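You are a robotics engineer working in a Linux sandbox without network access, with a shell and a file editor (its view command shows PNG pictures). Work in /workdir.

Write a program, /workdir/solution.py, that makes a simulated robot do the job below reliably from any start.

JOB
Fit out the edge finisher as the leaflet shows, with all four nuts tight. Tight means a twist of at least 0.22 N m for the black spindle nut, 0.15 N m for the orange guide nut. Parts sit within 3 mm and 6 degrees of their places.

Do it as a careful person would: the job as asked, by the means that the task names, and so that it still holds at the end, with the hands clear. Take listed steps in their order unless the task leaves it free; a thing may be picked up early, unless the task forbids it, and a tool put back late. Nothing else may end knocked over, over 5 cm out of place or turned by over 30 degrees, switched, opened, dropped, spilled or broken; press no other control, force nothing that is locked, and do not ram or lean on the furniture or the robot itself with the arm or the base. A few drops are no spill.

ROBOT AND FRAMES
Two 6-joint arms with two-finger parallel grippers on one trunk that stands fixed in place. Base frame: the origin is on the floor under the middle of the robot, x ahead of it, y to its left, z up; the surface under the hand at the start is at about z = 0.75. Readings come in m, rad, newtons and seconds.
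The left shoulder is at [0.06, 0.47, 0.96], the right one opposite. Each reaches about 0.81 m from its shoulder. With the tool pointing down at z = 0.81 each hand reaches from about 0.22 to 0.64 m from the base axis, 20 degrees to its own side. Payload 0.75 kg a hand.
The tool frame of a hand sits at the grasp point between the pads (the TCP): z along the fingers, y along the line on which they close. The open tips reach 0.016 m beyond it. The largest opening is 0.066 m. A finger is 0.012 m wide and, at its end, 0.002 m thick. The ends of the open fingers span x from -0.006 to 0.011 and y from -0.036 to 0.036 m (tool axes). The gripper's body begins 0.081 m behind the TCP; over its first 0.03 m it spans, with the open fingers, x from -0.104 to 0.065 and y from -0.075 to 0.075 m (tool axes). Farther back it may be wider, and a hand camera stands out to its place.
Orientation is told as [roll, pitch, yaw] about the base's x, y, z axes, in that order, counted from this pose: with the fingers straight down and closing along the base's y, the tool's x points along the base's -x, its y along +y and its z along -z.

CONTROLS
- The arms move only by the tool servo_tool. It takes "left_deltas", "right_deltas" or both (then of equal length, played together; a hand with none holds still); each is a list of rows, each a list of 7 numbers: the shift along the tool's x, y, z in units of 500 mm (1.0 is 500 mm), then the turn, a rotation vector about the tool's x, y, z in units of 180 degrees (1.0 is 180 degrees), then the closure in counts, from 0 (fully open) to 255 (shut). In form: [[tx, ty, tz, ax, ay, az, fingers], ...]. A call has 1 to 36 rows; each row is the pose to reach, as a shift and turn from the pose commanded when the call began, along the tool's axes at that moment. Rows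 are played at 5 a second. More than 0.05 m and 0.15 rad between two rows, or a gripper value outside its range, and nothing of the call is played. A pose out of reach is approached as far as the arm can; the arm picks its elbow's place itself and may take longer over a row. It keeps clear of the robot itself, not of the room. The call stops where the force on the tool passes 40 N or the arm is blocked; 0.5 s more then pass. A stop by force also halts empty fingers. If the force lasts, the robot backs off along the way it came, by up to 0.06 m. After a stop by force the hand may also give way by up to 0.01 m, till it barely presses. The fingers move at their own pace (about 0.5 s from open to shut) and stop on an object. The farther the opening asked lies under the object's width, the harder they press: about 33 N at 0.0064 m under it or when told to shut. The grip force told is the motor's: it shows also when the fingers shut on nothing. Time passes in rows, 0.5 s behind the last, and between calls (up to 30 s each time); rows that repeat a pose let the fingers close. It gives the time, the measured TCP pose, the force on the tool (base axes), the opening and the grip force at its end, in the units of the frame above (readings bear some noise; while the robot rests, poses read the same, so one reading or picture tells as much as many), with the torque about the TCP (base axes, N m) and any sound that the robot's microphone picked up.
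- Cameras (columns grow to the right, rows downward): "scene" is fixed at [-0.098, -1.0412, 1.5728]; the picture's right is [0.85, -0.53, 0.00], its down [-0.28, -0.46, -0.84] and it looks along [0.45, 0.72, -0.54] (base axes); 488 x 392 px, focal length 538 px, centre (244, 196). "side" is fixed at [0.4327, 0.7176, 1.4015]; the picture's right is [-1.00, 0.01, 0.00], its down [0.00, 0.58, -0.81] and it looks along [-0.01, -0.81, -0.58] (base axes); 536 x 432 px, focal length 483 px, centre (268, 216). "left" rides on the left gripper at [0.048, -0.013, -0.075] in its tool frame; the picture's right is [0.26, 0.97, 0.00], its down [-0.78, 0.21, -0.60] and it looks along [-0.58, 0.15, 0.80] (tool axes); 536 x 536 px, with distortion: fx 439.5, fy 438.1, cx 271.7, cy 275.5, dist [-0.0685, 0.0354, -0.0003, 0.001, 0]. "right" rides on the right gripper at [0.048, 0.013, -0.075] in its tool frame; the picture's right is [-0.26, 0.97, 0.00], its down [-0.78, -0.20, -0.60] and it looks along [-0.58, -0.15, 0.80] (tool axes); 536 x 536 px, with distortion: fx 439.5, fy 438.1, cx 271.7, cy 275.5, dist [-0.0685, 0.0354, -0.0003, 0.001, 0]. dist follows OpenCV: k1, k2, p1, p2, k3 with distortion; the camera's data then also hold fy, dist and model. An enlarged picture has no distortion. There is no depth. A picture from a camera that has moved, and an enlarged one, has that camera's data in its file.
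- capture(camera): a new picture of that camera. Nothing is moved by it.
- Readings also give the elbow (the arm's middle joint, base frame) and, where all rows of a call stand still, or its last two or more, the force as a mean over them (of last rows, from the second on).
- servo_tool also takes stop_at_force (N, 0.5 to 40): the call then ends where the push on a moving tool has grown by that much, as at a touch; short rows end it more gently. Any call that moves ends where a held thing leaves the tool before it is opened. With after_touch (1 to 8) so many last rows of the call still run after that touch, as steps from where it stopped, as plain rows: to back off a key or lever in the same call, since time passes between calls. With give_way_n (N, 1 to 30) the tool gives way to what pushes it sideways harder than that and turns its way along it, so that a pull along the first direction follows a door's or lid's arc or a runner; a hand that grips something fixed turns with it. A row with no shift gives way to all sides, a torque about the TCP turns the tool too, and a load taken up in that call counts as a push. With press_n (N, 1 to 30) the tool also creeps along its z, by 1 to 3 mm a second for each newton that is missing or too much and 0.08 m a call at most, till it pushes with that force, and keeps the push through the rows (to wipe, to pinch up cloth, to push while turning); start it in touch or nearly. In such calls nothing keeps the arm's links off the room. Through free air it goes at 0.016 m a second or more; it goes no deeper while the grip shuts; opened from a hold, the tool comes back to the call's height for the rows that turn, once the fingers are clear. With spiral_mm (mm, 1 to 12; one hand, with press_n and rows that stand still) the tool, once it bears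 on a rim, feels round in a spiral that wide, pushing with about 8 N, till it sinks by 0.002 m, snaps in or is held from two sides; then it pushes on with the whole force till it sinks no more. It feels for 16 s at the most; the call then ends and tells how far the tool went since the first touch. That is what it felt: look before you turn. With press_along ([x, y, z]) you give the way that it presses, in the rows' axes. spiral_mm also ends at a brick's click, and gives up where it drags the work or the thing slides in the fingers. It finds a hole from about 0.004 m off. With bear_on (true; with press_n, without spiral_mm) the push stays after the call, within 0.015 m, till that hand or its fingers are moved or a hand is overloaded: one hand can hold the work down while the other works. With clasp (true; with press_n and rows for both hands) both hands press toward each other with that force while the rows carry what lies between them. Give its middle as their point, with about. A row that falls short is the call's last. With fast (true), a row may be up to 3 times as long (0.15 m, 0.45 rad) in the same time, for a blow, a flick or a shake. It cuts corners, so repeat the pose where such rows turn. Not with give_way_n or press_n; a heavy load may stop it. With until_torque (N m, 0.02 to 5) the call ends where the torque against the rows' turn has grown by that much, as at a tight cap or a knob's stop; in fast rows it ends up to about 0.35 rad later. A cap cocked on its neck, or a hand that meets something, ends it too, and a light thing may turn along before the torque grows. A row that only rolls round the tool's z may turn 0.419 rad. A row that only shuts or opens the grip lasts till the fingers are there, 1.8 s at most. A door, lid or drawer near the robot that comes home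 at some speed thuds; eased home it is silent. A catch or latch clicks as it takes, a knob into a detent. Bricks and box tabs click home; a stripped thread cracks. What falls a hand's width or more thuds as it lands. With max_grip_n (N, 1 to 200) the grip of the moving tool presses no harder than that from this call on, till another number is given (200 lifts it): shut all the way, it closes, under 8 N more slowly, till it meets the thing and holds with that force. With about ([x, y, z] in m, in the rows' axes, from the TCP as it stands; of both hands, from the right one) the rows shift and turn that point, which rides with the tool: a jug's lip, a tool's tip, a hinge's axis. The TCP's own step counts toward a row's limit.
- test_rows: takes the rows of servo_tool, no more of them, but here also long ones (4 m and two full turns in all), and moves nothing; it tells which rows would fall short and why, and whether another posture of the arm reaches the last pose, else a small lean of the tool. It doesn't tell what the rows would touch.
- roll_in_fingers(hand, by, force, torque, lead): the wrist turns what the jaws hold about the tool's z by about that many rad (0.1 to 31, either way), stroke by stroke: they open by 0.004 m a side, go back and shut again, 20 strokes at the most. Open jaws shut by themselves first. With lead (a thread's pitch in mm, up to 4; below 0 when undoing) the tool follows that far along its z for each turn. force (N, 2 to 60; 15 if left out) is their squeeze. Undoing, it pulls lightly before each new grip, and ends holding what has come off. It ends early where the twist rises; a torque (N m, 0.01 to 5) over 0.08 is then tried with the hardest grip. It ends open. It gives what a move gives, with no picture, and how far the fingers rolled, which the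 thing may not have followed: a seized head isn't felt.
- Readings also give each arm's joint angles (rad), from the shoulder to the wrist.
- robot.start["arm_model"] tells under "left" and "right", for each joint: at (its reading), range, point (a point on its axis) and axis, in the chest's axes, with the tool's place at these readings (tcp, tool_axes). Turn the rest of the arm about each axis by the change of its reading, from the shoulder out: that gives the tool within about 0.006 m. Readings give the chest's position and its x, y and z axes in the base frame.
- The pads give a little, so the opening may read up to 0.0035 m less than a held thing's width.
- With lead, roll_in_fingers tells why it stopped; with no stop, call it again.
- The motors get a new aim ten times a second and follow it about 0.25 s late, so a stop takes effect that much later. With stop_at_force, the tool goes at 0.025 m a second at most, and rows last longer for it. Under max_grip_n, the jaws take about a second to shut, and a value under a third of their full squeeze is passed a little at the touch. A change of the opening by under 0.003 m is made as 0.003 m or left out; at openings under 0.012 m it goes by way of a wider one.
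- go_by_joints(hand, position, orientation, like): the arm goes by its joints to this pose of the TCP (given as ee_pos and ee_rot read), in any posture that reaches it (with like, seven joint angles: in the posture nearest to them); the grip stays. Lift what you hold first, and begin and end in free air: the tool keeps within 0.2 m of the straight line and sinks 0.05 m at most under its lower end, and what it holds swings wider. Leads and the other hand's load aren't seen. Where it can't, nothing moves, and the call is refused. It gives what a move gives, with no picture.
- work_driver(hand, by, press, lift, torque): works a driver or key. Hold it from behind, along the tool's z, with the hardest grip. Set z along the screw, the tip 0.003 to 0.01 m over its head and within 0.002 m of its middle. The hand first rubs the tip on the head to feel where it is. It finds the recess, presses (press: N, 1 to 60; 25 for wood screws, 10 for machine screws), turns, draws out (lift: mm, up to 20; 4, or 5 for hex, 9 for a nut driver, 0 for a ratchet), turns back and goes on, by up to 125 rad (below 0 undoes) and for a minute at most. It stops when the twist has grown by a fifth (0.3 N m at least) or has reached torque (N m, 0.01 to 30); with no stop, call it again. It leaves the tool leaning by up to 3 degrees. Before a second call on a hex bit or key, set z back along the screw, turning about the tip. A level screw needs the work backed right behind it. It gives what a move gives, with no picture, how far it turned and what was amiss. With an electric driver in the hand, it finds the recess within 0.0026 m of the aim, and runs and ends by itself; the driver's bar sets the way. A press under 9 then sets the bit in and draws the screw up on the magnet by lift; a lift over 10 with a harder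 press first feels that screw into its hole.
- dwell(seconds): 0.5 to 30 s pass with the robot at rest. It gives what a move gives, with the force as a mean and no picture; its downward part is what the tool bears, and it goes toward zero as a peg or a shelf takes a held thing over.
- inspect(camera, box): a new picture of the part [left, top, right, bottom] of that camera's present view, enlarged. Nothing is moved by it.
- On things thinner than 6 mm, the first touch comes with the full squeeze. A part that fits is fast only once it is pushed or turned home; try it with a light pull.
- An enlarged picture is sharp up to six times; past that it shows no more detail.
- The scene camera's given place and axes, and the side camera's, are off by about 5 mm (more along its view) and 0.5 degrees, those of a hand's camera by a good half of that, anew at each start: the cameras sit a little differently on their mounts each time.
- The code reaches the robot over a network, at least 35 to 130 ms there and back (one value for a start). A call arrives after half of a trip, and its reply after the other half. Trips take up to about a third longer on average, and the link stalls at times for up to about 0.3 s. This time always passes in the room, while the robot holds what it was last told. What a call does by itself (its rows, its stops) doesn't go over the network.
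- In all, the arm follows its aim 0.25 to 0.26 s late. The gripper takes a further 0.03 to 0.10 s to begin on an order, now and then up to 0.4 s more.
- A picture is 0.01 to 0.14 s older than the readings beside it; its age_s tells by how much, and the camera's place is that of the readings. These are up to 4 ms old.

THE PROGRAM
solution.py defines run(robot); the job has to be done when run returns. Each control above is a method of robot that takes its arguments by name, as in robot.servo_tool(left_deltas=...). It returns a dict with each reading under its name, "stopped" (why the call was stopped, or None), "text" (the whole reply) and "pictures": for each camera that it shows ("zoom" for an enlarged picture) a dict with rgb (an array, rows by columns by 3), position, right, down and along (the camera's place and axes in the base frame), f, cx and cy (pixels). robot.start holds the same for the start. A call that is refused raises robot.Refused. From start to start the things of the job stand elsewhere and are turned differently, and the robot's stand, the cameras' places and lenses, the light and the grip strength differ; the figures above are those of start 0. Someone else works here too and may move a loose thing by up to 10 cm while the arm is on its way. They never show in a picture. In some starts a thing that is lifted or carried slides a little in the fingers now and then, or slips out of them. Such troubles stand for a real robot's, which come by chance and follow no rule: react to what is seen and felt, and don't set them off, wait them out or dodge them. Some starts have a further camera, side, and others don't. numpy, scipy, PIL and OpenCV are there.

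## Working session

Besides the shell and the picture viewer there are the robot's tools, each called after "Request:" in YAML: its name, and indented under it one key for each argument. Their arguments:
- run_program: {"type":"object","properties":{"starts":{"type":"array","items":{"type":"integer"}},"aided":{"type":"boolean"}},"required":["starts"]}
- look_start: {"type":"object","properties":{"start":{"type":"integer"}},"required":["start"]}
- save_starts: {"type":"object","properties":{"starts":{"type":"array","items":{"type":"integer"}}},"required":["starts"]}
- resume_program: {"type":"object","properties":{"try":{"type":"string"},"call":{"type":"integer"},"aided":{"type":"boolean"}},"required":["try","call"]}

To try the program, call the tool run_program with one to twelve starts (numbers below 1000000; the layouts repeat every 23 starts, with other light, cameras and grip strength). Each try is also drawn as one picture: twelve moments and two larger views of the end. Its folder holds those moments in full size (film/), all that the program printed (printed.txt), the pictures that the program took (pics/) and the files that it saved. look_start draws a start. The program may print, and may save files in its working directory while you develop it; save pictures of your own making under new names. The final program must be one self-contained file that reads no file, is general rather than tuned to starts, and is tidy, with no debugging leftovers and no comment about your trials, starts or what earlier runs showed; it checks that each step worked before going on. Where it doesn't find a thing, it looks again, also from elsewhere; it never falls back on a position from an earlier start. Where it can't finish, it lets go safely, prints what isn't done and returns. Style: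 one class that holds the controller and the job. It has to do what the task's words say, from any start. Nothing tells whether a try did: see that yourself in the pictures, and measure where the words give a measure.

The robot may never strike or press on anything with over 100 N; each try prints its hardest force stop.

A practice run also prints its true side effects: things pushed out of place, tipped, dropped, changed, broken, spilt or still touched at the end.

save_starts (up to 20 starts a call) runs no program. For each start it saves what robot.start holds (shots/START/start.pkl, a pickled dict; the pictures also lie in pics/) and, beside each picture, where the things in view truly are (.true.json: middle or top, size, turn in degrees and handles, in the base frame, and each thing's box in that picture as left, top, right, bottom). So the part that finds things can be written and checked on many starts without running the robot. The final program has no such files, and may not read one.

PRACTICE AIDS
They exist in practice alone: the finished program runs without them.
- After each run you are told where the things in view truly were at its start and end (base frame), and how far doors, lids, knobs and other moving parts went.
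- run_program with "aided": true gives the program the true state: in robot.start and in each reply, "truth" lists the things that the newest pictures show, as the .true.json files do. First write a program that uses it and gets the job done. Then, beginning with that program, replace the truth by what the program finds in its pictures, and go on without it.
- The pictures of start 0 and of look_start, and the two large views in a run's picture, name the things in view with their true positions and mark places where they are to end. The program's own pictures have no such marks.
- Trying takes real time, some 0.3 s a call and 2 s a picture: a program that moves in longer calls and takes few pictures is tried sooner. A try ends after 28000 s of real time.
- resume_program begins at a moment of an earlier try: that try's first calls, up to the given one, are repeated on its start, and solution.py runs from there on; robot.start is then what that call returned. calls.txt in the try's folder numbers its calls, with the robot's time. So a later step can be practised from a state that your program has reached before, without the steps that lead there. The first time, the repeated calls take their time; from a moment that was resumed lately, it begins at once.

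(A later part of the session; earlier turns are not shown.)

Request:
run_program:
  starts: [4,6,9,0,1,10]
  aided: true

```text
start 4: the program ran to its end; ended at 935 s after 418 calls; force stops 0; side effects: fin knob0 is still touched; picture: runs/038_start4/film.png
truly, at the start (base frame, m): steel collar middle [0.292, 0.232, 0.754], turned 123.0 degrees; sanding drum middle [0.537, 0.274, 0.771], turned -158.0 degrees; steel collar middle [0.222, 0.315, 0.754], turned -121.0 degrees; steel collar middle [0.339, -0.15, 0.754], turned -97.0 degrees; grooved burnisher middle [0.336, 0.019, 0.766], turned 171.0 degrees; brass spacer middle [0.415, -0.317, 0.756], turned -12.0 degrees; felt buff middle [0.698, -0.209, 0.759], turned -83.0 degrees; steel collar middle [0.494, -0.183, 0.754], turned -91.0 degrees; strap guide middle [0.256, -0.13, 0.756], turned 92.0 degrees; beeswax stick middle [0.617, -0.217, 0.777], turned -55.0 degrees; little gum jar middle [0.344, 0.161, 0.77], turned 165.0 degrees; black spindle nut middle [0.327, 0.358, 0.758], turned 0.0 degrees; orange guide nut middle [0.355, 0.227, 0.758], turned -11.0 degrees; black spindle nut middle [0.336, -0.271, 0.758], turned 46.0 degrees; orange guide nut middle [0.309, -0.072, 0.758], turned 13.0 degrees; leaflet middle [0.736, 0.085, 0.883], turned -89.0 degrees
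truly, at the end (base frame, m): steel collar middle [0.292, 0.232, 0.754], turned 123.0 degrees; sanding drum middle [0.537, 0.274, 0.771], turned -158.0 degrees; steel collar middle [0.222, 0.315, 0.754], turned -121.0 degrees; steel collar middle [0.339, -0.15, 0.754], turned -97.0 degrees; grooved burnisher middle [0.336, 0.019, 0.766], turned 171.0 degrees; brass spacer middle [0.415, -0.317, 0.756], turned -12.0 degrees; felt buff middle [0.698, -0.209, 0.759], turned -83.0 degrees; steel collar middle [0.494, -0.183, 0.754], turned -91.0 degrees; strap guide middle [0.384, 0.009, 0.808], turned 90.0 degrees; beeswax stick middle [0.617, -0.217, 0.777], turned -55.0 degrees; little gum jar middle [0.344, 0.161, 0.77], turned 165.0 degrees; black spindle nut middle [0.327, 0.358, 0.758], turned 0.0 degrees; orange guide nut middle [0.385, 0.105, 0.822], turned -65.0 degrees; black spindle nut middle [0.336, -0.271, 0.758], turned 46.0 degrees; orange guide nut middle [0.309, -0.072, 0.758], turned 13.0 degrees; scrap tray middle [0.395, -0.433, 0.763], turned -90.0 degrees

start 6: the program ran to its end; ended at 203 s after 134 calls; force stops 0; side effects: none; picture: runs/038_start6/film.png
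truly, at the start (base frame, m): steel collar middle [0.456, 0.259, 0.754], turned 172.0 degrees; sanding drum middle [0.371, 0.201, 0.771], turned -178.0 degrees; steel collar middle [0.471, 0.069, 0.754], turned 17.0 degrees; steel collar middle [0.319, -0.128, 0.754], turned 140.0 degrees; grooved burnisher middle [0.298, -0.203, 0.766], turned -176.0 degrees; brass spacer middle [0.577, -0.346, 0.756], turned 174.0 degrees; felt buff middle [0.42, -0.294, 0.759], turned 57.0 degrees; steel collar middle [0.317, -0.377, 0.754], turned 88.0 degrees; strap guide middle [0.301, 0.039, 0.756], turned 99.0 degrees; beeswax stick middle [0.508, -0.265, 0.777], turned -134.0 degrees; little gum jar middle [0.376, 0.093, 0.77], turned 76.0 degrees; black spindle nut middle [0.549, 0.072, 0.758], turned -11.0 degrees; orange guide nut middle [0.274, 0.204, 0.758], turned 151.0 degrees; black spindle nut middle [0.248, -0.347, 0.758], turned 74.0 degrees; orange guide nut middle [0.341, -0.292, 0.758], turned -140.0 degrees; leaflet middle [0.709, -0.044, 0.883], turned -95.0 degrees
truly, at the end (base frame, m): steel collar middle [0.456, 0.259, 0.754], turned 172.0 degrees; sanding drum middle [0.371, 0.201, 0.771], turned -178.0 degrees; steel collar middle [0.471, 0.069, 0.754], turned 17.0 degrees; steel collar middle [0.319, -0.128, 0.754], turned 140.0 degrees; grooved burnisher middle [0.298, -0.203, 0.766], turned -176.0 degrees; brass spacer middle [0.577, -0.346, 0.756], turned 174.0 degrees; felt buff middle [0.42, -0.294, 0.759], turned 57.0 degrees; steel collar middle [0.317, -0.377, 0.754], turned 88.0 degrees; strap guide middle [0.386, -0.09, 0.816], turned 90.0 degrees; beeswax stick middle [0.508, -0.265, 0.777], turned -134.0 degrees; little gum jar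 middle [0.376, 0.093, 0.77], turned 76.0 degrees; black spindle nut middle [0.549, 0.072, 0.758], turned -11.0 degrees; orange guide nut middle [0.274, 0.204, 0.758], turned 151.0 degrees; black spindle nut middle [0.248, -0.347, 0.758], turned 74.0 degrees; orange guide nut middle [0.341, -0.292, 0.758], turned -140.0 degrees; care tray middle [0.396, 0.4, 0.764], turned -90.0 degrees

start 9: the program ran to its end; ended at 134 s after 93 calls; force stops 0; side effects: none; picture: runs/038_start9/film.png
truly, at the start (base frame, m): steel collar middle [0.293, 0.194, 0.754], turned -12.0 degrees; sanding drum middle [0.497, 0.19, 0.771], turned -60.0 degrees; steel collar middle [0.444, 0.108, 0.754], turned -104.0 degrees; steel collar middle [0.59, -0.252, 0.754], turned -128.0 degrees; grooved burnisher middle [0.504, -0.343, 0.766], turned 162.0 degrees; brass spacer middle [0.653, -0.09, 0.756], turned 160.0 degrees; felt buff middle [0.35, -0.298, 0.759], turned 159.0 degrees; steel collar middle [0.302, -0.055, 0.754], turned -139.0 degrees; strap guide middle [0.38, 0.015, 0.756], turned 90.0 degrees; beeswax stick middle [0.277, -0.22, 0.777], turned 13.0 degrees; little gum jar middle [0.611, 0.194, 0.77], turned -133.0 degrees; black spindle nut middle [0.478, 0.283, 0.758], turned 22.0 degrees; orange guide nut middle [0.38, 0.165, 0.758], turned -47.0 degrees; black spindle nut middle [0.388, -0.185, 0.758], turned 17.0 degrees; orange guide nut middle [0.711, -0.296, 0.758], turned 25.0 degrees; care tray middle [0.446, 0.45, 0.764], turned -90.0 degrees
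truly, at the end (base frame, m): steel collar middle [0.293, 0.194, 0.754], turned -12.0 degrees; sanding drum middle [0.497, 0.19, 0.771], turned -60.0 degrees; steel collar middle [0.444, 0.108, 0.754], turned -104.0 degrees; steel collar middle [0.59, -0.252, 0.754], turned -128.0 degrees; grooved burnisher middle [0.504, -0.343, 0.766], turned 162.0 degrees; brass spacer middle [0.653, -0.09, 0.756], turned 160.0 degrees; felt buff middle [0.35, -0.298, 0.759], turned 159.0 degrees; steel collar middle [0.302, -0.055, 0.754], turned -139.0 degrees; strap guide middle [0.38, 0.015, 0.756], turned 90.0 degrees; beeswax stick middle [0.277, -0.22, 0.777], turned 13.0 degrees; little gum jar middle [0.611, 0.194, 0.77], turned -133.0 degrees; black spindle nut middle [0.478, 0.283, 0.758], turned 22.0 degrees; orange guide nut middle [0.38, 0.165, 0.758], turned -47.0 degrees; black spindle nut middle [0.388, -0.185, 0.758], turned 17.0 degrees; orange guide nut middle [0.711, -0.296, 0.758], turned 25.0 degrees; care tray middle [0.446, 0.45, 0.764], turned -90.0 degrees

start 0: the program ran to its end; ended at 1629 s after 763 calls; force stops 0; side effects: none; picture: runs/038_start0/film.png
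truly, at the start (base frame, m): steel collar middle [0.509, 0.185, 0.754], turned -93.0 degrees; sanding drum middle [0.276, 0.052, 0.771], turned 106.0 degrees; steel collar middle [0.579, -0.049, 0.756], turned 102.0 degrees; steel collar middle [0.371, -0.328, 0.754], turned -95.0 degrees; grooved burnisher middle [0.589, -0.168, 0.766], turned -120.0 degrees; brass spacer middle [0.285, -0.271, 0.756], turned 144.0 degrees; felt buff middle [0.444, -0.327, 0.759], turned -75.0 degrees; steel collar middle [0.526, -0.358, 0.754], turned -43.0 degrees; strap guide middle [0.269, -0.113, 0.756], turned -102.0 degrees; beeswax stick middle [0.569, -0.259, 0.777], turned -6.0 degrees; little gum jar middle [0.566, 0.211, 0.77], turned 136.0 degrees; black spindle nut middle [0.492, 0.259, 0.758], turned 11.0 degrees; orange guide nut middle [0.283, 0.206, 0.758], turned -2.0 degrees; black spindle nut middle [0.34, -0.211, 0.758], turned -92.0 degrees; orange guide nut middle [0.583, -0.39, 0.758], turned -62.0 degrees; care tray middle [0.396, 0.4, 0.764], turned -90.0 degrees
truly, at the end (base frame, m): steel collar middle [0.509, 0.185, 0.754], turned -93.0 degrees; sanding drum middle [0.457, -0.041, 0.832], turned 86.0 degrees; steel collar middle [0.579, -0.049, 0.756], turned 102.0 degrees; steel collar middle [0.457, -0.041, 0.857], turned -64.0 degrees; grooved burnisher middle [0.589, -0.168, 0.766], turned -120.0 degrees; brass spacer middle [0.285, -0.271, 0.756], turned 144.0 degrees; felt buff middle [0.444, -0.327, 0.759], turned -75.0 degrees; steel collar middle [0.458, -0.04, 0.806], turned -2.0 degrees; strap guide middle [0.385, -0.09, 0.808], turned -90.0 degrees; beeswax stick middle [0.569, -0.259, 0.777], turned -6.0 degrees; little gum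 jar middle [0.566, 0.211, 0.77], turned 136.0 degrees; black spindle nut middle [0.492, 0.259, 0.758], turned 11.0 degrees; orange guide nut middle [0.385, 0.005, 0.822], turned -86.0 degrees; black spindle nut middle [0.457, -0.04, 0.87], turned -100.0 degrees; orange guide nut middle [0.385, -0.185, 0.822], turned -49.0 degrees; care tray middle [0.396, 0.4, 0.764], turned -90.0 degrees

start 1: the program ran to its end; ended at 147 s after 97 calls; force stops 0; side effects: none; picture: runs/038_start1/film.png
truly, at the start (base frame, m): steel collar middle [0.339, -0.002, 0.754], turned -149.0 degrees; sanding drum middle [0.455, 0.131, 0.771], turned -166.0 degrees; steel collar middle [0.569, 0.1, 0.754], turned -122.0 degrees; steel collar middle [0.242, -0.1, 0.754], turned 177.0 degrees; grooved burnisher middle [0.522, -0.35, 0.766], turned -177.0 degrees; brass spacer middle [0.537, -0.293, 0.756], turned 63.0 degrees; felt buff middle [0.564, -0.196, 0.759], turned 145.0 degrees; steel collar middle [0.313, -0.364, 0.754], turned 7.0 degrees; strap guide middle [0.323, -0.19, 0.756], turned 96.0 degrees; beeswax stick middle [0.587, -0.124, 0.777], turned -175.0 degrees; little gum jar middle [0.564, 0.033, 0.77], turned -61.0 degrees; black spindle nut middle [0.231, 0.026, 0.758], turned -8.0 degrees; orange guide nut middle [0.401, 0.245, 0.758], turned -111.0 degrees; black spindle nut middle [0.237, -0.221, 0.758], turned 135.0 degrees; orange guide nut middle [0.425, -0.298, 0.758], turned 9.0 degrees; scrap tray middle [0.395, -0.533, 0.763], turned -90.0 degrees
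truly, at the end (base frame, m): steel collar middle [0.339, -0.002, 0.754], turned -149.0 degrees; sanding drum middle [0.455, 0.131, 0.771], turned -166.0 degrees; steel collar middle [0.569, 0.1, 0.754], turned -122.0 degrees; steel collar middle [0.242, -0.1, 0.754], turned 177.0 degrees; grooved burnisher middle [0.522, -0.35, 0.766], turned -177.0 degrees; brass spacer middle [0.537, -0.293, 0.756], turned 63.0 degrees; felt buff middle [0.564, -0.196, 0.759], turned 145.0 degrees; steel collar middle [0.313, -0.364, 0.754], turned 7.0 degrees; strap guide middle [0.323, -0.19, 0.756], turned 96.0 degrees; beeswax stick middle [0.587, -0.124, 0.777], turned -175.0 degrees; little gum jar middle [0.564, 0.033, 0.77], turned -61.0 degrees; black spindle nut middle [0.231, 0.026, 0.758], turned -8.0 degrees; orange guide nut middle [0.401, 0.245, 0.758], turned -111.0 degrees; black spindle nut middle [0.237, -0.221, 0.758], turned 135.0 degrees; orange guide nut middle [0.425, -0.298, 0.758], turned 9.0 degrees; care tray middle [0.396, 0.4, 0.764], turned -90.0 degrees

start 10: the program ran to its end; ended at 319 s after 208 calls; force stops 0; side effects: none; picture: runs/038_start10/film.png
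truly, at the start (base frame, m): steel collar middle [0.342, 0.283, 0.754], turned -97.0 degrees; sanding drum middle [0.374, -0.151, 0.771], turned 61.0 degrees; steel collar middle [0.581, 0.23, 0.754], turned -47.0 degrees; steel collar middle [0.611, -0.152, 0.754], turned -178.0 degrees; grooved burnisher middle [0.38, -0.312, 0.766], turned 134.0 degrees; brass spacer middle [0.392, -0.006, 0.756], turned -10.0 degrees; felt buff middle [0.568, -0.247, 0.759], turned -171.0 degrees; steel collar middle [0.383, -0.082, 0.754], turned -159.0 degrees; strap guide middle [0.33, 0.137, 0.756], turned 109.0 degrees; beeswax stick middle [0.283, -0.272, 0.777], turned 132.0 degrees; little gum jar middle [0.605, -0.043, 0.77], turned -113.0 degrees; black spindle nut middle [0.652, 0.266, 0.758], turned -77.0 degrees; orange guide nut middle [0.47, 0.157, 0.758], turned 160.0 degrees; black spindle nut middle [0.583, -0.327, 0.758], turned -28.0 degrees; orange guide nut middle [0.424, -0.213, 0.758], turned -172.0 degrees
truly, at the end (base frame, m): steel collar middle [0.342, 0.283, 0.754], turned -97.0 degrees; sanding drum middle [0.374, -0.151, 0.771], turned 61.0 degrees; steel collar middle [0.581, 0.23, 0.754], turned -47.0 degrees; steel collar middle [0.611, -0.152, 0.754], turned -178.0 degrees; grooved burnisher middle [0.38, -0.312, 0.766], turned 134.0 degrees; brass spacer middle [0.392, -0.006, 0.756], turned -10.0 degrees; felt buff middle [0.568, -0.247, 0.759], turned -171.0 degrees; steel collar middle [0.383, -0.082, 0.754], turned -159.0 degrees; strap guide middle [0.435, -0.04, 0.808], turned 90.0 degrees; beeswax stick middle [0.283, -0.272, 0.777], turned 132.0 degrees; little gum jar middle [0.605, -0.043, 0.77], turned -113.0 degrees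; black spindle nut middle [0.652, 0.266, 0.758], turned -77.0 degrees; orange guide nut middle [0.435, 0.055, 0.828], turned 26.0 degrees; black spindle nut middle [0.583, -0.327, 0.758], turned -28.0 degrees; orange guide nut middle [0.424, -0.213, 0.758], turned -172.0 degrees; scrap tray middle [0.445, -0.483, 0.763], turned -90.0 degrees
```

```bash
cd /workdir; for s in 4 6 9 1 10; do echo == $s; grep -v "^  File\|^    \(j\.\|try\|raise\|return\)" runs/038_start$s/o.txt | tail -32 | cut -c1-185; done
```

```text
== 4
#371    follow off move [ 3.7 -2.9 11. ] q2 1.48
#376    gauge d [ 0.  -0.1  0.1] [-0.3 -0.   0. ] share 0.82 at [-59.9  94.9  12.2] tilt [0.2 0.2] w 37.4 ([0.385, 0.105, 0.822], -63.0, 0)
#378    follow off stroke [10.7 -0.4  1.4] q2 1.43
#378       stroke Tz -0.28 T [0.01, -0.16, 0.29] F [10.0, -6.0, -11.0] yaw 0.04 w 21.1
#383    gauge d [-0.1 -0.3  0.4] [-0.2  0.1  0. ] share 0.80 at [-60.1  94.9  12.3] tilt [0.2 0.1] w 36.9 ([0.385, 0.105, 0.822], -63.0, 0)
#385    !! stopped in row 27 (left hand): the held thing left the tool; the commanded pose is now the measured one None
#385       stroke Tz 0.01 T [0.15, 0.07, 0.0] F [2.0, -1.0, 0.0] yaw 0.30 w 0.0
#387    follow off move [ 1.6 -3.9 10.8] q2 1.48
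#388    follow off settle [ 1.  -1.8  6.8] q2 1.48
#391    gauge d [ 0.  -0.3  0.2] [-0.2 -0.   0. ] share 0.79 at [-60.   94.8  12.2] tilt [0.1 0.1] w 37.1 ([0.385, 0.105, 0.822], -63.0, 0)
#393    !! stopped in row 21 (left hand): the torque grew by the amount asked; the commanded pose is now the measured one None
#393       stroke Tz 0.10 T [0.17, 0.18, -0.1] F [3.0, -2.0, 2.0] yaw 0.65 w 23.3
#395    follow off move [ 2.1 -4.6 11.3] q2 1.48
#399    gauge d [-0.  -0.3  0.1] [-0.3 -0.  -0.1] share 0.79 at [-60.1  94.8  12.1] tilt [0.2 0.2] w 37.3 ([0.385, 0.105, 0.822], -64.0, 0)
#401    !! stopped in row 21 (left hand): the held thing left the tool; the commanded pose is now the measured one None
#401       stroke Tz 0.03 T [0.18, 0.13, -0.02] F [2.0, -2.0, 0.0] yaw 0.62 w 0.0
#403    follow off move [ 2.7 -4.  11.7] q2 1.47
#404    follow off settle [ 0.3 -1.9  6.4] q2 1.49
#407    gauge d [ 0.  -0.2  0.6] [-0.2 -0.   0. ] share 0.79 at [-60.   94.8  12.5] tilt [0.1 0.1] w 37.1 ([0.385, 0.105, 0.822], -64.0, 0)
#409    !! stopped in row 33 (left hand): the held thing left the tool; the commanded pose is now the measured one None
#409       stroke Tz -0.02 T [0.12, 0.08, 0.03] F [1.0, -1.0, 0.0] yaw 0.03 w 0.0
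#411    follow off move [ 2.6 -4.4 12.2] q2 1.47
#416    gauge d [ 0.  -0.2  0.2] [-0.2 -0.1 -0. ] share 0.79 at [-60.   94.9  12.3] tilt [0.1 0.2] w 37.1 ([0.385, 0.105, 0.822], -65.0, 0)
#418    !! stopped in row 30 (left hand): the held thing left the tool; the commanded pose is now the measured one None
#418       stroke Tz 0.01 T [0.15, 0.07, 0.0] F [1.0, -2.0, 1.0] yaw 0.16 w 0.0
Setback: the orange nut on the left stud does not get tight.
Traceback (most recent call last):
<run_path>.Setback: the orange nut could not be fitted to the left stud

follow errors mean [ 1.99 -0.2   1.33] sd [4.35 1.9  3.6 ] 158
== 6
#79    follow off move [  4.8 -10.7  -2.7] q2 0.47
#97 STOCK missing [] weakest [('felt', 2.27), ('burnisher', 2.37), ('orange nut', 2.4)]
SAVED mid.pkl at call 97
#97 PLAN guide studs right lean 0.00 z 3.5 from [-144.  128.] yaw 1.73 w 42 c 0.1 to [-60.   0.   0.] yaw 1.57 c 0.2 
#101    locate d [ 3.5 -1.  -0.2] [-0.  -0.1  0.1] share 0.86 at [-144.   131.3  -52.2] tilt [-0.  -0.1] w 42.1 ([0.301, 0.039, 0.756], 99.0, 0)
#101 PLAN guide studs right lean 0.00 z 3.5 from [-144.  131.] yaw 1.74 w 42 c 0.1 to [-60.   0.   0.] yaw 1.57 c 0.2 
#104    locate d [-0.5  0.3 -0. ] [ 0.1 -0.1  0. ] share 0.88 at [-144.3  130.7  -52. ] tilt [ 0.1 -0.1] w 42.1 ([0.301, 0.039, 0.756], 99.0, 0)
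#111    check_hold d [-0.8 -0.6  0.9] [ 0.3 -0.   0.1] share 0.87 at [-143.7  129.7  -28.8] tilt [0.4 0.1] w 23.0 ([0.301, 0.038, 0.779], 100.0, 0)
#117    check_hold d [ 0.2  0.1 -0.3] [0.  0.1 0. ] share 0.84 at [-59.4  -0.4  34.2] tilt [-0.3 -0.4] w 23.0 ([0.385, -0.091, 0.842], 90.0, 1)
#118    sight [0. 0. 0.] [0. 0. 0.]
#124    sink left 0.4 in 4 F [-6.0, -5.0, 2.0] [-59.6  -0.   19. ]
#129    sink left 6.6 in 4 F [-11.0, -12.0, 14.0] [-58.4   0.8   7.6]
#129    let go at [-58.4   0.8   7.6] tilt [-1.3 -1.7] F [-11.0, -12.0, 14.0]
#134    gauge d [-4.6 -1.   8.1] [-0.2  0.3 -0.1] share 0.69 at [-58.8  -4.6   8.1] tilt [-0.2  0.3] w 42.1 ([0.386, -0.09, 0.816], 90.0, 0)
Setback: the guide does not sit at its place on the studs.
Traceback (most recent call last):
<run_path>.Setback: the guide could not be fitted to the studs

follow errors mean [-0.12 -0.19  0.1 ] sd [1.01 1.63 1.47] 53
== 9
#55    follow off learn_arm [-0.2 -0.7 15.6] q2 0.45
#75    follow off move [  5.1 -10.3  -2.5] q2 0.44
#93 STOCK missing [] weakest [('felt', 2.29), ('guide', 2.44), ('wax', 2.47)]
SAVED mid.pkl at call 93
Setback: there is no room to take the guide to its place.
Traceback (most recent call last):
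<run_path>.Setback: the guide could not be fitted to the studs

follow errors mean [ 0.26 -0.22  0.17] sd [1.19 1.89 2.96] 39
== 1
#15    follow off learn_arm [-1.7 -0.4 -6.2] q2 0.49
#79    follow off move [  4.3 -12.1  -5.6] q2 0.52
#97 STOCK missing [] weakest [('wax', 2.49), ('collar', 2.5), ('burnisher', 2.5)]
SAVED mid.pkl at call 97
Setback: there is no room to take the guide to its place.
Traceback (most recent call last):
<run_path>.Setback: the guide could not be fitted to the studs

follow errors mean [ 0.33 -0.33 -0.23] sd [1.19 2.12 2.27] 41
== 10
#75    follow off move [  6.2 -10.   -2.3] q2 0.46
#77    follow off move [ 0.   1.2 10. ] q2 0.46
#93 STOCK missing ['wax'] weakest [('burnisher', 2.38), ('felt', 2.5), ('orange nut', 2.53)]
#123 STOCK missing [] weakest [('burnisher', 2.39), ('wax', 2.44), ('orange nut', 2.49)]
SAVED mid.pkl at call 123
#123 PLAN guide studs left lean 0.30 z 4.5 from [-166.  177.] yaw -1.24 w 42 c 1.2 to [-60.   0.   0.] yaw -1.57 c 3.8 
#128    locate d [ 0.5 -0.8  0.5] [-0.  0.  0.] share 0.87 at [-166.2  176.4  -51.5] tilt [ 0. -0.] w 42.1 ([0.33, 0.137, 0.756], 109.0, 0)
#138    check_hold d [ 0.8 -0.2 -0. ] [ 0.  -0.2  0.2] share 0.87 at [-167.   175.9  -29.5] tilt [0. 0.] w 23.0 ([0.328, 0.137, 0.778], 109.0, 0)
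#143    check_hold d [ 1.5 -0.2  0.1] [-0.2  0.2 -0.1] share 0.85 at [-59.1  -1.3  35.5] tilt [ 0.3 -0.3] w 23.0 ([0.436, -0.04, 0.843], 90.0, 0)
#144    sight [0. 0. 0.] [0. 0. 0.]
#154    sink left 0.3 in 6 F [4.0, -6.0, -3.0] [-60.5  -0.4  18.9]
#159    sink left -0.6 in 4 F [-9.0, 12.0, 1.0] [-60.1  -1.2   0.4]
#159    let go at [-60.1  -1.2   0.4] tilt [-0.   0.1] F [-9.0, 12.0, 1.0]
#164    gauge d [ 1.5 -0.4 -0.2] [ 0.  -0.1 -0.2] share 0.86 at [-60.2  -1.5  -0.2] tilt [-0.   0.1] w 42.1 ([0.435, -0.04, 0.808], 90.0, 0)
SAVED mid1.pkl at call 164
#164 PLAN orange nut left stud left lean 0.00 z 5.0 from [-25. 197.] yaw -0.70 w 43 c 0.0 to [-60.  95.  22.] yaw -0.70 c 0.1 
#169    locate d [ 0.4 -0.6 -0. ] [0.  0.1 0. ] share 0.75 at [-25.5 196.1 -52. ] tilt [ 0.1 -0.1] w 42.1 ([0.47, 0.157, 0.758], 160.0, 0)
#178    check_hold d [-0.4  1.4 -0.1] [-0.1  0.7 -0. ] share 0.76 at [-23.5 198.1 -28.2] tilt [ 0.7 -0.4] w 23.4 ([0.472, 0.158, 0.782], 159.0, 0)
#184    check_hold d [0.3 0.1 0.1] [-0.  -0.1 -0. ] share 0.76 at [-59.5  95.7  33.3] tilt [-0.3  0. ] w 23.4 ([0.436, 0.056, 0.843], 159.0, 1)
#185    sight [-0.15 -0.77 -0.19] [-0.01  0.02  0.12]
#190    sink left -2.1 in 2 F [-7.0, 10.0, 0.0] [-60.1  94.6  18.8]
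#191       start_thread Tz -0.01 T [0.03, -0.1, 0.01] F [8.0, -5.0, -4.0] yaw -3.00 w 23.4
#191    let go at [-57.7  96.9  18.3] tilt [-0.2  0.2] F [8.0, -5.0, -4.0]
#193 STROKES left lean 0.0 [ 1.57 -3.23]
#208    gauge d [ 1.7 -2.   3.3] [-0.   0.1  0.1] share 0.15 at [-59.8  92.4  24.9] tilt [ 0.1 -0.1] w 37.4 ([0.435, 0.055, 0.828], 26.0, 0)
Setback: the orange nut does not show on its thread.
Traceback (most recent call last):
<run_path>.Setback: the orange nut could not be fitted to the left stud

follow errors mean [0.17 0.04 0.32] sd [1.36 1.52 2.41] 83
```

```bash
cd /workdir && grep -v "locate\|check_hold\|sight" runs/038_start0/o.txt | cut -c1-185 | sed -e 's/the commanded pose.*//' | sed -n '18,75p;118,200p'
```

```text
#194    gauge d [ 0.8  0.1 -0.4] [-0.1  0.1 -0.1] share 0.83 at [-59.2  94.5  16.9] tilt [ 0.1 -0. ] w 37.3 ([0.385, 0.005, 0.826], 43.0, 0)
#197       stroke Tz -0.03 T [0.24, 0.14, 0.04] F [7.0, -10.0, -1.0] yaw 2.92 w 23.9
#201    gauge d [ 0.7  0.  -0. ] [-0.   0.2 -0.1] share 0.82 at [-59.4  94.5  16.2] tilt [ 0.1 -0.1] w 37.1 ([0.385, 0.005, 0.825], 127.0, 0)
#204       stroke Tz -0.07 T [0.03, 0.05, 0.07] F [6.0, -6.0, -0.0] yaw 2.93 w 23.8
#208    gauge d [ 0.7  0.1 -0. ] [-0.2  0.2 -0. ] share 0.80 at [-59.3  94.6  15.5] tilt [ 0.3 -0.1] w 36.7 ([0.385, 0.005, 0.825], -147.0, 0)
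#211       stroke Tz -0.06 T [0.05, -0.06, 0.06] F [4.0, -4.0, 0.0] yaw 2.93 w 23.8
#215    gauge d [ 0.8 -0.1  0.1] [-0.1  0.2 -0.1] share 0.80 at [-59.4  94.3  14.8] tilt [ 0.2 -0. ] w 36.7 ([0.385, 0.005, 0.824], -57.0, 0)
#218       stroke Tz -0.02 T [0.1, -0.02, 0.02] F [1.0, -2.0, -0.0] yaw 2.92 w 23.8
#222    gauge d [ 0.8 -0.  -0.1] [-0.1  0.1 -0.1] share 0.82 at [-59.3  94.4  13.9] tilt [0.1 0. ] w 36.7 ([0.385, 0.005, 0.823], 33.0, 0)
#225       stroke Tz -0.10 T [0.05, 0.22, 0.1] F [7.0, -8.0, 1.0] yaw 2.93 w 23.8
#229    gauge d [ 0.9 -0.1  0. ] [-0.1  0.1 -0.1] share 0.80 at [-59.3  94.2  13.2] tilt [ 0.1 -0.1] w 36.7 ([0.385, 0.005, 0.822], 124.0, 0)
#232    !! stopped in row 11 (left hand): the torque grew by the amount asked; 
#232       stroke Tz 0.05 T [0.01, -0.04, -0.05] F [-1.0, 4.0, -0.0] yaw -3.00 w 20.9
#235    follow off move [ 3.4 -4.1 16.9] q2 0.90
#236    follow off settle [ 2.  -2.3  7.5] q2 0.90
#239    gauge d [0.8 0.1 0.3] [-0.1  0.1 -0.1] share 0.81 at [-59.2  94.4  12.8] tilt [ 0.1 -0. ] w 36.7 ([0.385, 0.005, 0.822], -59.0, 0)
#241    !! stopped in row 24 (left hand): the torque grew by the amount asked; 
#241       stroke Tz 0.23 T [-0.17, -0.05, -0.24] F [-1.0, 2.0, -0.0] yaw 0.34 w 23.6
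#243    follow off move [ 2.9 -3.2 17.9] q2 0.91
#244    follow off settle [ 0.9 -2.   6.3] q2 0.90
#248    gauge d [0.7 0.1 0. ] [-0.2  0.1 -0.1] share 0.83 at [-59.3  94.5  12.5] tilt [0.2 0. ] w 37.4 ([0.385, 0.005, 0.822], -80.0, 0)
#250    !! stopped in row 4 (left hand): the torque grew by the amount asked; 
#250       stroke Tz 0.17 T [0.01, 0.07, -0.17] F [2.0, -2.0, 1.0] yaw 1.42 w 23.4
#252    follow off move [ 2.  -2.9 15.6] q2 0.87
SAVED mid2.pkl at call 252
#253    follow off move [ 1.9 -2.6  8.2] q2 0.88
#262    gauge d [ 0.7 -0.   0.2] [-0.2  0.1 -0.1] share 0.80 at [-59.4  94.4  12.7] tilt [0.2 0. ] w 37.4 ([0.385, 0.005, 0.822], -80.0, 0)
#264       stroke Tz -0.13 T [0.28, 0.17, 0.14] F [1.0, -0.0, 2.0] yaw 0.51 w 23.6
EXTRA 0.22 False 33.1
#269    gauge d [ 0.7 -0.   0.3] [-0.1  0.2 -0.1] share 0.80 at [-59.4  94.4  12.8] tilt [ 0.2 -0. ] w 37.4 ([0.385, 0.005, 0.822], -82.0, 0)
#271       stroke Tz -0.22 T [0.0, 0.09, 0.22] F [-6.0, 7.0, -0.0] yaw 0.51 w 23.6
EXTRA 0.3 False 32.8
#275    gauge d [0.7 0.1 0.4] [-0.1  0.1 -0. ] share 0.81 at [-59.3  94.5  12.9] tilt [ 0.2 -0.1] w 36.5 ([0.385, 0.005, 0.822], -83.0, 0)
#277       stroke Tz -0.24 T [0.19, 0.14, 0.25] F [2.0, -1.0, 2.0] yaw 0.51 w 23.8
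EXTRA 0.4 False 33.0
#284    gauge d [0.8 0.1 0.2] [-0.1  0.1 -0.1] share 0.81 at [-59.2  94.4  12.8] tilt [ 0.2 -0. ] w 36.7 ([0.385, 0.005, 0.822], -84.0, 0)
#286       stroke Tz -0.23 T [0.21, 0.21, 0.24] F [2.0, -1.0, 3.0] yaw 0.51 w 23.8
EXTRA 0.5 False 33.2
#291    gauge d [0.9 0.  0.1] [-0.1  0.1 -0.1] share 0.78 at [-59.2  94.4  12.7] tilt [0.2 0. ] w 36.7 ([0.385, 0.005, 0.822], -85.0, 0)
#293       stroke Tz -0.28 T [0.21, 0.19, 0.29] F [1.0, -1.0, 4.0] yaw 0.51 w 23.8
EXTRA 0.7 False 32.9
#298    gauge d [ 0.9 -0.   0.3] [-0.1  0.1 -0.1] share 0.81 at [-59.2  94.3  12.8] tilt [ 0.1 -0. ] w 36.7 ([0.385, 0.005, 0.822], -86.0, 0)
#299 PLAN orange nut right stud right lean 0.00 z 5.0 from [ 136. -300.] yaw -0.35 w 43 c 0.1 to [-60. -95.  22.] yaw 0.70 c 0.0 
#322    sink left -0.1 in 2 F [-5.0, -5.0, 1.0] [-60.4 -95.   21. ]
#323       start_thread Tz 0.00 T [-0.04, 0.35, 0.01] F [7.0, 7.0, -3.0] yaw -1.58 w 23.2
#323    let go at [-59.9 -93.5  18.2] tilt [-0.1 -0.2] F [7.0, 7.0, -3.0]
#325 STROKES right lean 0.0 [ 3.11 -1.69]
#334    gauge d [ 0.4  0.5 -3.2] [ 0.1 -0.   0. ] share 0.76 at [-59.8 -94.4  18.4] tilt [ 0.  -0.1] w 37.3 ([0.385, -0.185, 0.828], -134.0, 0)
#337       stroke Tz -0.07 T [-0.15, -0.01, 0.08] F [3.0, 5.0, -1.0] yaw -1.68 w 23.8
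#341    gauge d [ 0.1  0.4 -1.1] [ 0.2  0.  -0. ] share 0.74 at [-60.  -94.7  17.5] tilt [ 0.1 -0.1] w 36.7 ([0.385, -0.185, 0.827], -50.0, 0)
#344       stroke Tz 0.01 T [-0.09, 0.3, 0.01] F [5.0, 5.0, -0.0] yaw -1.69 w 23.8
#352    gauge d [ 0.2  0.4 -0.2] [0.1 0.  0. ] share 0.73 at [-59.9 -94.5  16.8] tilt [ 0.1 -0.1] w 36.7 ([0.385, -0.185, 0.826], 38.0, 0)
#355       stroke Tz -0.10 T [-0.14, -0.02, 0.11] F [5.0, 5.0, -1.0] yaw -1.68 w 23.8
#360    gauge d [ 0.4  0.3 -0. ] [ 0.2 -0.  -0. ] share 0.75 at [-59.7 -94.6  16.1] tilt [ 0.1 -0.1] w 36.7 ([0.385, -0.185, 0.825], 128.0, 0)
#363       stroke Tz -0.06 T [-0.02, -0.06, 0.06] F [4.0, 5.0, 1.0] yaw -1.68 w 23.8
#367    gauge d [ 0.2  0.3 -0.2] [0.1 0.1 0. ] share 0.73 at [-59.8 -94.7  15.2] tilt [ 0.2 -0. ] w 36.7 ([0.385, -0.185, 0.825], -142.0, 0)
#370       stroke Tz -0.06 T [-0.06, -0.04, 0.06] F [4.0, 3.0, -1.0] yaw -1.68 w 23.8
#374    gauge d [0.4 0.3 0. ] [ 0.2 -0.1 -0. ] share 0.72 at [-59.7 -94.5  14.5] tilt [ 0.  -0.2] w 36.7 ([0.385, -0.185, 0.824], -52.0, 0)
SAVED mid4.pkl at call 494
#494 PLAN drum short spindle right lean 0.10 z 17.3 from [-169.  142.] yaw 1.22 w 61 c 0.1 to [12. 50.  9.] yaw 0.87 c 0.8 
#526    sink left -1.9 in 7 F [13.0, 14.0, 4.0] [13.5 49.8 65.2]
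#532    sink left -1.1 in 5 F [-12.0, -15.0, 5.0] [14.3 50.7  8.9]
#532    let go at [14.3 50.7  8.9] tilt [0.1 0.4] F [-12.0, -15.0, 5.0]
#537    gauge d [-0.8 -0.7  1. ] [0.1 0.  0. ] share 0.74 at [12.3 48.9 10. ] tilt [ 0. -0.] w 60.8 ([0.457, -0.041, 0.832], 86.0, 0)
SAVED mid5.pkl at call 537
#537 PLAN collar short spindle right lean 0.10 z 2.8 from [ -75. -237.] yaw 0.35 w 50 c 0.1 to [12. 50. 51.] yaw 0.87 c 0.7 
#566    sink left -2.1 in 5 F [6.0, 9.0, 2.0] [12.2 49.1 65.1]
#570    sink left -0.2 in 3 F [-6.0, -6.0, 0.0] [12.5 49.3 51.8]
#570    let go at [12.5 49.3 51.8] tilt [ 0.3 -0.3] F [-6.0, -6.0, 0.0]
#575    gauge d [-0.6 -0.5  0.7] [0. 0. 0.] share 0.80 at [12.2 49.2 51.7] tilt [ 0.1 -0. ] w 49.7 ([0.457, -0.041, 0.857], -64.0, 0)
SAVED mid6.pkl at call 575
#575 PLAN black nut short spindle right lean 0.30 z 6.0 from [-105. -120.] yaw 0.35 w 48 c 1.3 to [12. 50. 70.] yaw 0.87 c 1.1 
#602    sink left -0.3 in 4 F [6.0, 5.0, 8.0] [12.6 50.2 69.4]
#603       start_thread Tz -0.06 T [0.08, -0.08, 0.09] F [-10.0, -13.0, -1.0] yaw -0.61 w 32.2
#603    let go at [12.3 50.7 69. ] tilt [-0.4 -0.3] F [-10.0, -13.0, -1.0]
#605 STROKES right lean 0.1 [ 2.32 -0.58]
#615    gauge d [ 0.5 -0.5 -0.9] [ 0.  -0.1  0. ] share 0.72 at [12.9 50.1 69.1] tilt [-0.  -0.1] w 46.3 ([0.457, -0.04, 0.879], -146.0, 0)
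#617       stroke Tz -0.05 T [0.1, -0.13, 0.06] F [-11.0, -14.0, -1.0] yaw -0.57 w 32.9
#621    gauge d [ 0.3 -0.2 -0.2] [ 0.  -0.1 -0. ] share 0.71 at [12.5 50.1 68.5] tilt [-0.1 -0.1] w 45.9 ([0.457, -0.04, 0.878], 47.0, 0)
#623       stroke Tz -0.05 T [0.27, -0.11, 0.06] F [-10.0, -12.0, 0.0] yaw -0.57 w 32.6
#627    gauge d [ 0.4 -0.3 -0. ] [-0.  -0.1  0. ] share 0.76 at [12.7 50.1 67.8] tilt [-0.1 -0.1] w 46.4 ([0.457, -0.04, 0.877], -109.0, 0)
#629       stroke Tz -0.03 T [0.3, -0.14, 0.04] F [-9.0, -12.0, 0.0] yaw -0.57 w 33.5
#637    gauge d [ 0.2 -0.3 -0. ] [ 0.  -0.1 -0. ] share 0.71 at [12.6 50.  67.1] tilt [-0. -0.] w 46.4 ([0.457, -0.04, 0.877], 85.0, 0)
#639       stroke Tz -0.07 T [0.26, -0.14, 0.08] F [-12.0, -14.0, 1.0] yaw -0.57 w 32.6
#644    gauge d [ 0.2 -0.5 -0.1] [ 0.  -0.1  0. ] share 0.74 at [12.7 49.8 66.4] tilt [-0.1 -0.1] w 46.4 ([0.457, -0.04, 0.876], -79.0, 0)
#646       stroke Tz -0.03 T [0.23, -0.01, 0.04] F [-11.0, -14.0, 0.0] yaw -0.57 w 33.5
#650    gauge d [ 0.3 -0.5 -0.1] [ 0.1 -0.1  0. ] share 0.71 at [12.8 49.9 65.6] tilt [ 0.  -0.1] w 46.4 ([0.457, -0.04, 0.875], 116.0, 0)
#652       stroke Tz -0.08 T [0.14, -0.17, 0.09] F [-10.0, -12.0, 1.0] yaw -0.57 w 32.6
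#655    gauge d [ 0.3 -0.5 -0.3] [ 0.  -0.  -0.1] share 0.76 at [12.7 49.9 64.6] tilt [-0. -0.] w 46.4 ([0.457, -0.04, 0.874], -48.0, 0)
#657       stroke Tz -0.08 T [0.11, -0.17, 0.09] F [-11.0, -12.0, 1.0] yaw -0.57 w 33.5
#662    gauge d [ 0.2 -0.5  0.2] [-0.1 -0.   0. ] share 0.75 at [12.7 49.8 64.3] tilt [-0.1  0.1] w 46.4 ([0.457, -0.04, 0.874], 146.0, 0)
#664       stroke Tz -0.06 T [-0.16, 0.24, 0.05] F [6.0, 8.0, 10.0] yaw -0.57 w 32.6
#667    gauge d [ 0.1 -0.2  0.2] [-0.1  0.  -0. ] share 0.75 at [12.5 50.  63.7] tilt [-0.1  0. ] w 46.4 ([0.457, -0.04, 0.873], -18.0, 0)
#669       stroke Tz -0.06 T [0.17, -0.28, 0.07] F [-10.0, -12.0, -0.0] yaw -0.57 w 33.5
#674    gauge d [ 0.4 -0.5 -0.2] [-0.1 -0.  -0. ] share 0.74 at [12.9 49.9 62.8] tilt [-0.1  0. ] w 46.4 ([0.457, -0.04, 0.872], 176.0, 0)
#676       stroke Tz -0.04 T [0.22, -0.26, 0.05] F [-12.0, -14.0, -0.0] yaw -0.57 w 32.6
#679    gauge d [ 0.3 -0.4  0. ] [-0.1 -0.  -0. ] share 0.75 at [12.6 50.  62.2] tilt [-0.1  0. ] w 46.4 ([0.457, -0.04, 0.872], 12.0, 0)
#681       stroke Tz -0.03 T [0.04, 0.05, 0.03] F [-6.0, -7.0, -1.0] yaw -0.57 w 33.5
#684    gauge d [ 0.3 -0.4  0.1] [-0.1  0.   0.1] share 0.72 at [12.7 50.  61.6] tilt [-0.1  0.1] w 46.4 ([0.457, -0.04, 0.871], -152.0, 0)
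#686       stroke Tz -0.07 T [-0.16, 0.32, 0.06] F [1.0, 0.0, 3.0] yaw -0.57 w 32.6
#690    gauge d [ 0.5 -0.5  0.1] [-0. -0.  0.] share 0.77 at [12.9 50.1 61. ] tilt [-0. -0.] w 46.4 ([0.457, -0.04, 0.87], 42.0, 0)
#692       stroke Tz -0.10 T [0.07, 0.06, 0.1] F [-7.0, -8.0, 1.0] yaw -0.46 w 32.6
#695    gauge d [ 0.3 -0.3 -0.1] [ 0. -0. -0.] share 0.77 at [12.7 50.  60.2] tilt [-0.  -0.1] w 45.5 ([0.457, -0.04, 0.87], -75.0, 0)
#697       stroke Tz -0.25 T [-0.09, 0.37, 0.29] F [8.0, 6.0, 0.0] yaw 0.79 w 32.2
#700    gauge d [ 0.2 -0.5  0.5] [ 0.  -0.   0.1] share 0.77 at [12.7 49.8 60.3] tilt [-0. -0.] w 46.3 ([0.457, -0.04, 0.87], -93.0, 0)
#702    !! stopped in row 3 (right hand): the torque grew by the amount asked; 
#702       stroke Tz 0.07 T [0.49, -0.21, -0.15] F [-13.0, -11.0, -8.0] yaw 2.32 w 32.0
#708    gauge d [ 0.1 -0.5  0.1] [ 0. -0. -0.] share 0.75 at [12.7 49.7 60.2] tilt [ 0. -0.] w 46.1 ([0.457, -0.04, 0.87], -94.0, 0)
#710    !! stopped in row 4 (right hand): the torque grew by the amount asked; 
#710       stroke Tz 0.31 T [0.23, -0.13, -0.36] F [-10.0, -9.0, 0.0] yaw 2.29 w 32.0
#712    follow off move [ 1.2  2.1 20.8] q2 0.46
SAVED mid7.pkl at call 712
#714    follow off settle [ 1.6 -0.   7.9] q2 0.45
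#728    gauge d [ 0.2 -0.3  0.2] [ 0. -0.  0.] share 0.75 at [12.5 49.9 60.4] tilt [-0. -0.] w 46.1 ([0.457, -0.04, 0.87], -94.0, 0)
#730       stroke Tz -0.30 T [-0.08, 0.27, 0.34] F [14.0, 12.0, 0.0] yaw 1.40 w 32.6
EXTRA 0.32 False 33.0
#734    gauge d [ 0.  -0.3 -0.2] [ 0. -0. -0.] share 0.77 at [12.5 49.8 59.9] tilt [-0. -0.] w 45.5 ([0.457, -0.04, 0.87], -94.0, 0)
#736       stroke Tz -0.37 T [-0.04, 0.17, 0.4] F [12.0, 10.0, -2.0] yaw 1.40 w 32.8
EXTRA 0.4 False 32.6
#741    gauge d [ 0.3 -0.4  0.3] [ 0.1 -0.  -0. ] share 0.73 at [12.7 50.  60. ] tilt [ 0.  -0.1] w 45.7 ([0.457, -0.04, 0.87], -97.0, 0)
#743       stroke Tz -0.38 T [-0.08, 0.28, 0.43] F [14.0, 12.0, 1.0] yaw 1.40 w 32.8
EXTRA 0.5 False 33.2
#749    gauge d [ 0.4 -0.4  0.5] [-0.  -0.   0.1] share 0.76 at [12.8 50.  60.2] tilt [-0. -0.] w 45.7 ([0.457, -0.04, 0.87], -97.0, 0)
#751       stroke Tz -0.39 T [-0.07, 0.29, 0.43] F [14.0, 12.0, 0.0] yaw 1.41 w 32.8
EXTRA 0.6 False 33.1
#755    gauge d [ 0.3 -0.5  0.4] [ 0. -0. -0.] share 0.75 at [12.8 49.9 60.3] tilt [-0. -0.] w 45.7 ([0.457, -0.04, 0.87], -99.0, 0)
#757       stroke Tz -0.38 T [0.0, 0.19, 0.41] F [10.0, 7.0, -4.0] yaw 1.40 w 32.8
EXTRA 0.8 False 33.4
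#762    gauge d [ 0.1 -0.2  0.3] [ 0. -0.  0.] share 0.77 at [12.4 49.9 60.2] tilt [-0. -0.] w 45.7 ([0.457, -0.04, 0.87], -100.0, 0)
#763    follow off move [1.3 0.4 7.5] q2 0.47
follow errors mean [0.28 0.48 0.87] sd [1.3  2.56 2.78] 255
```

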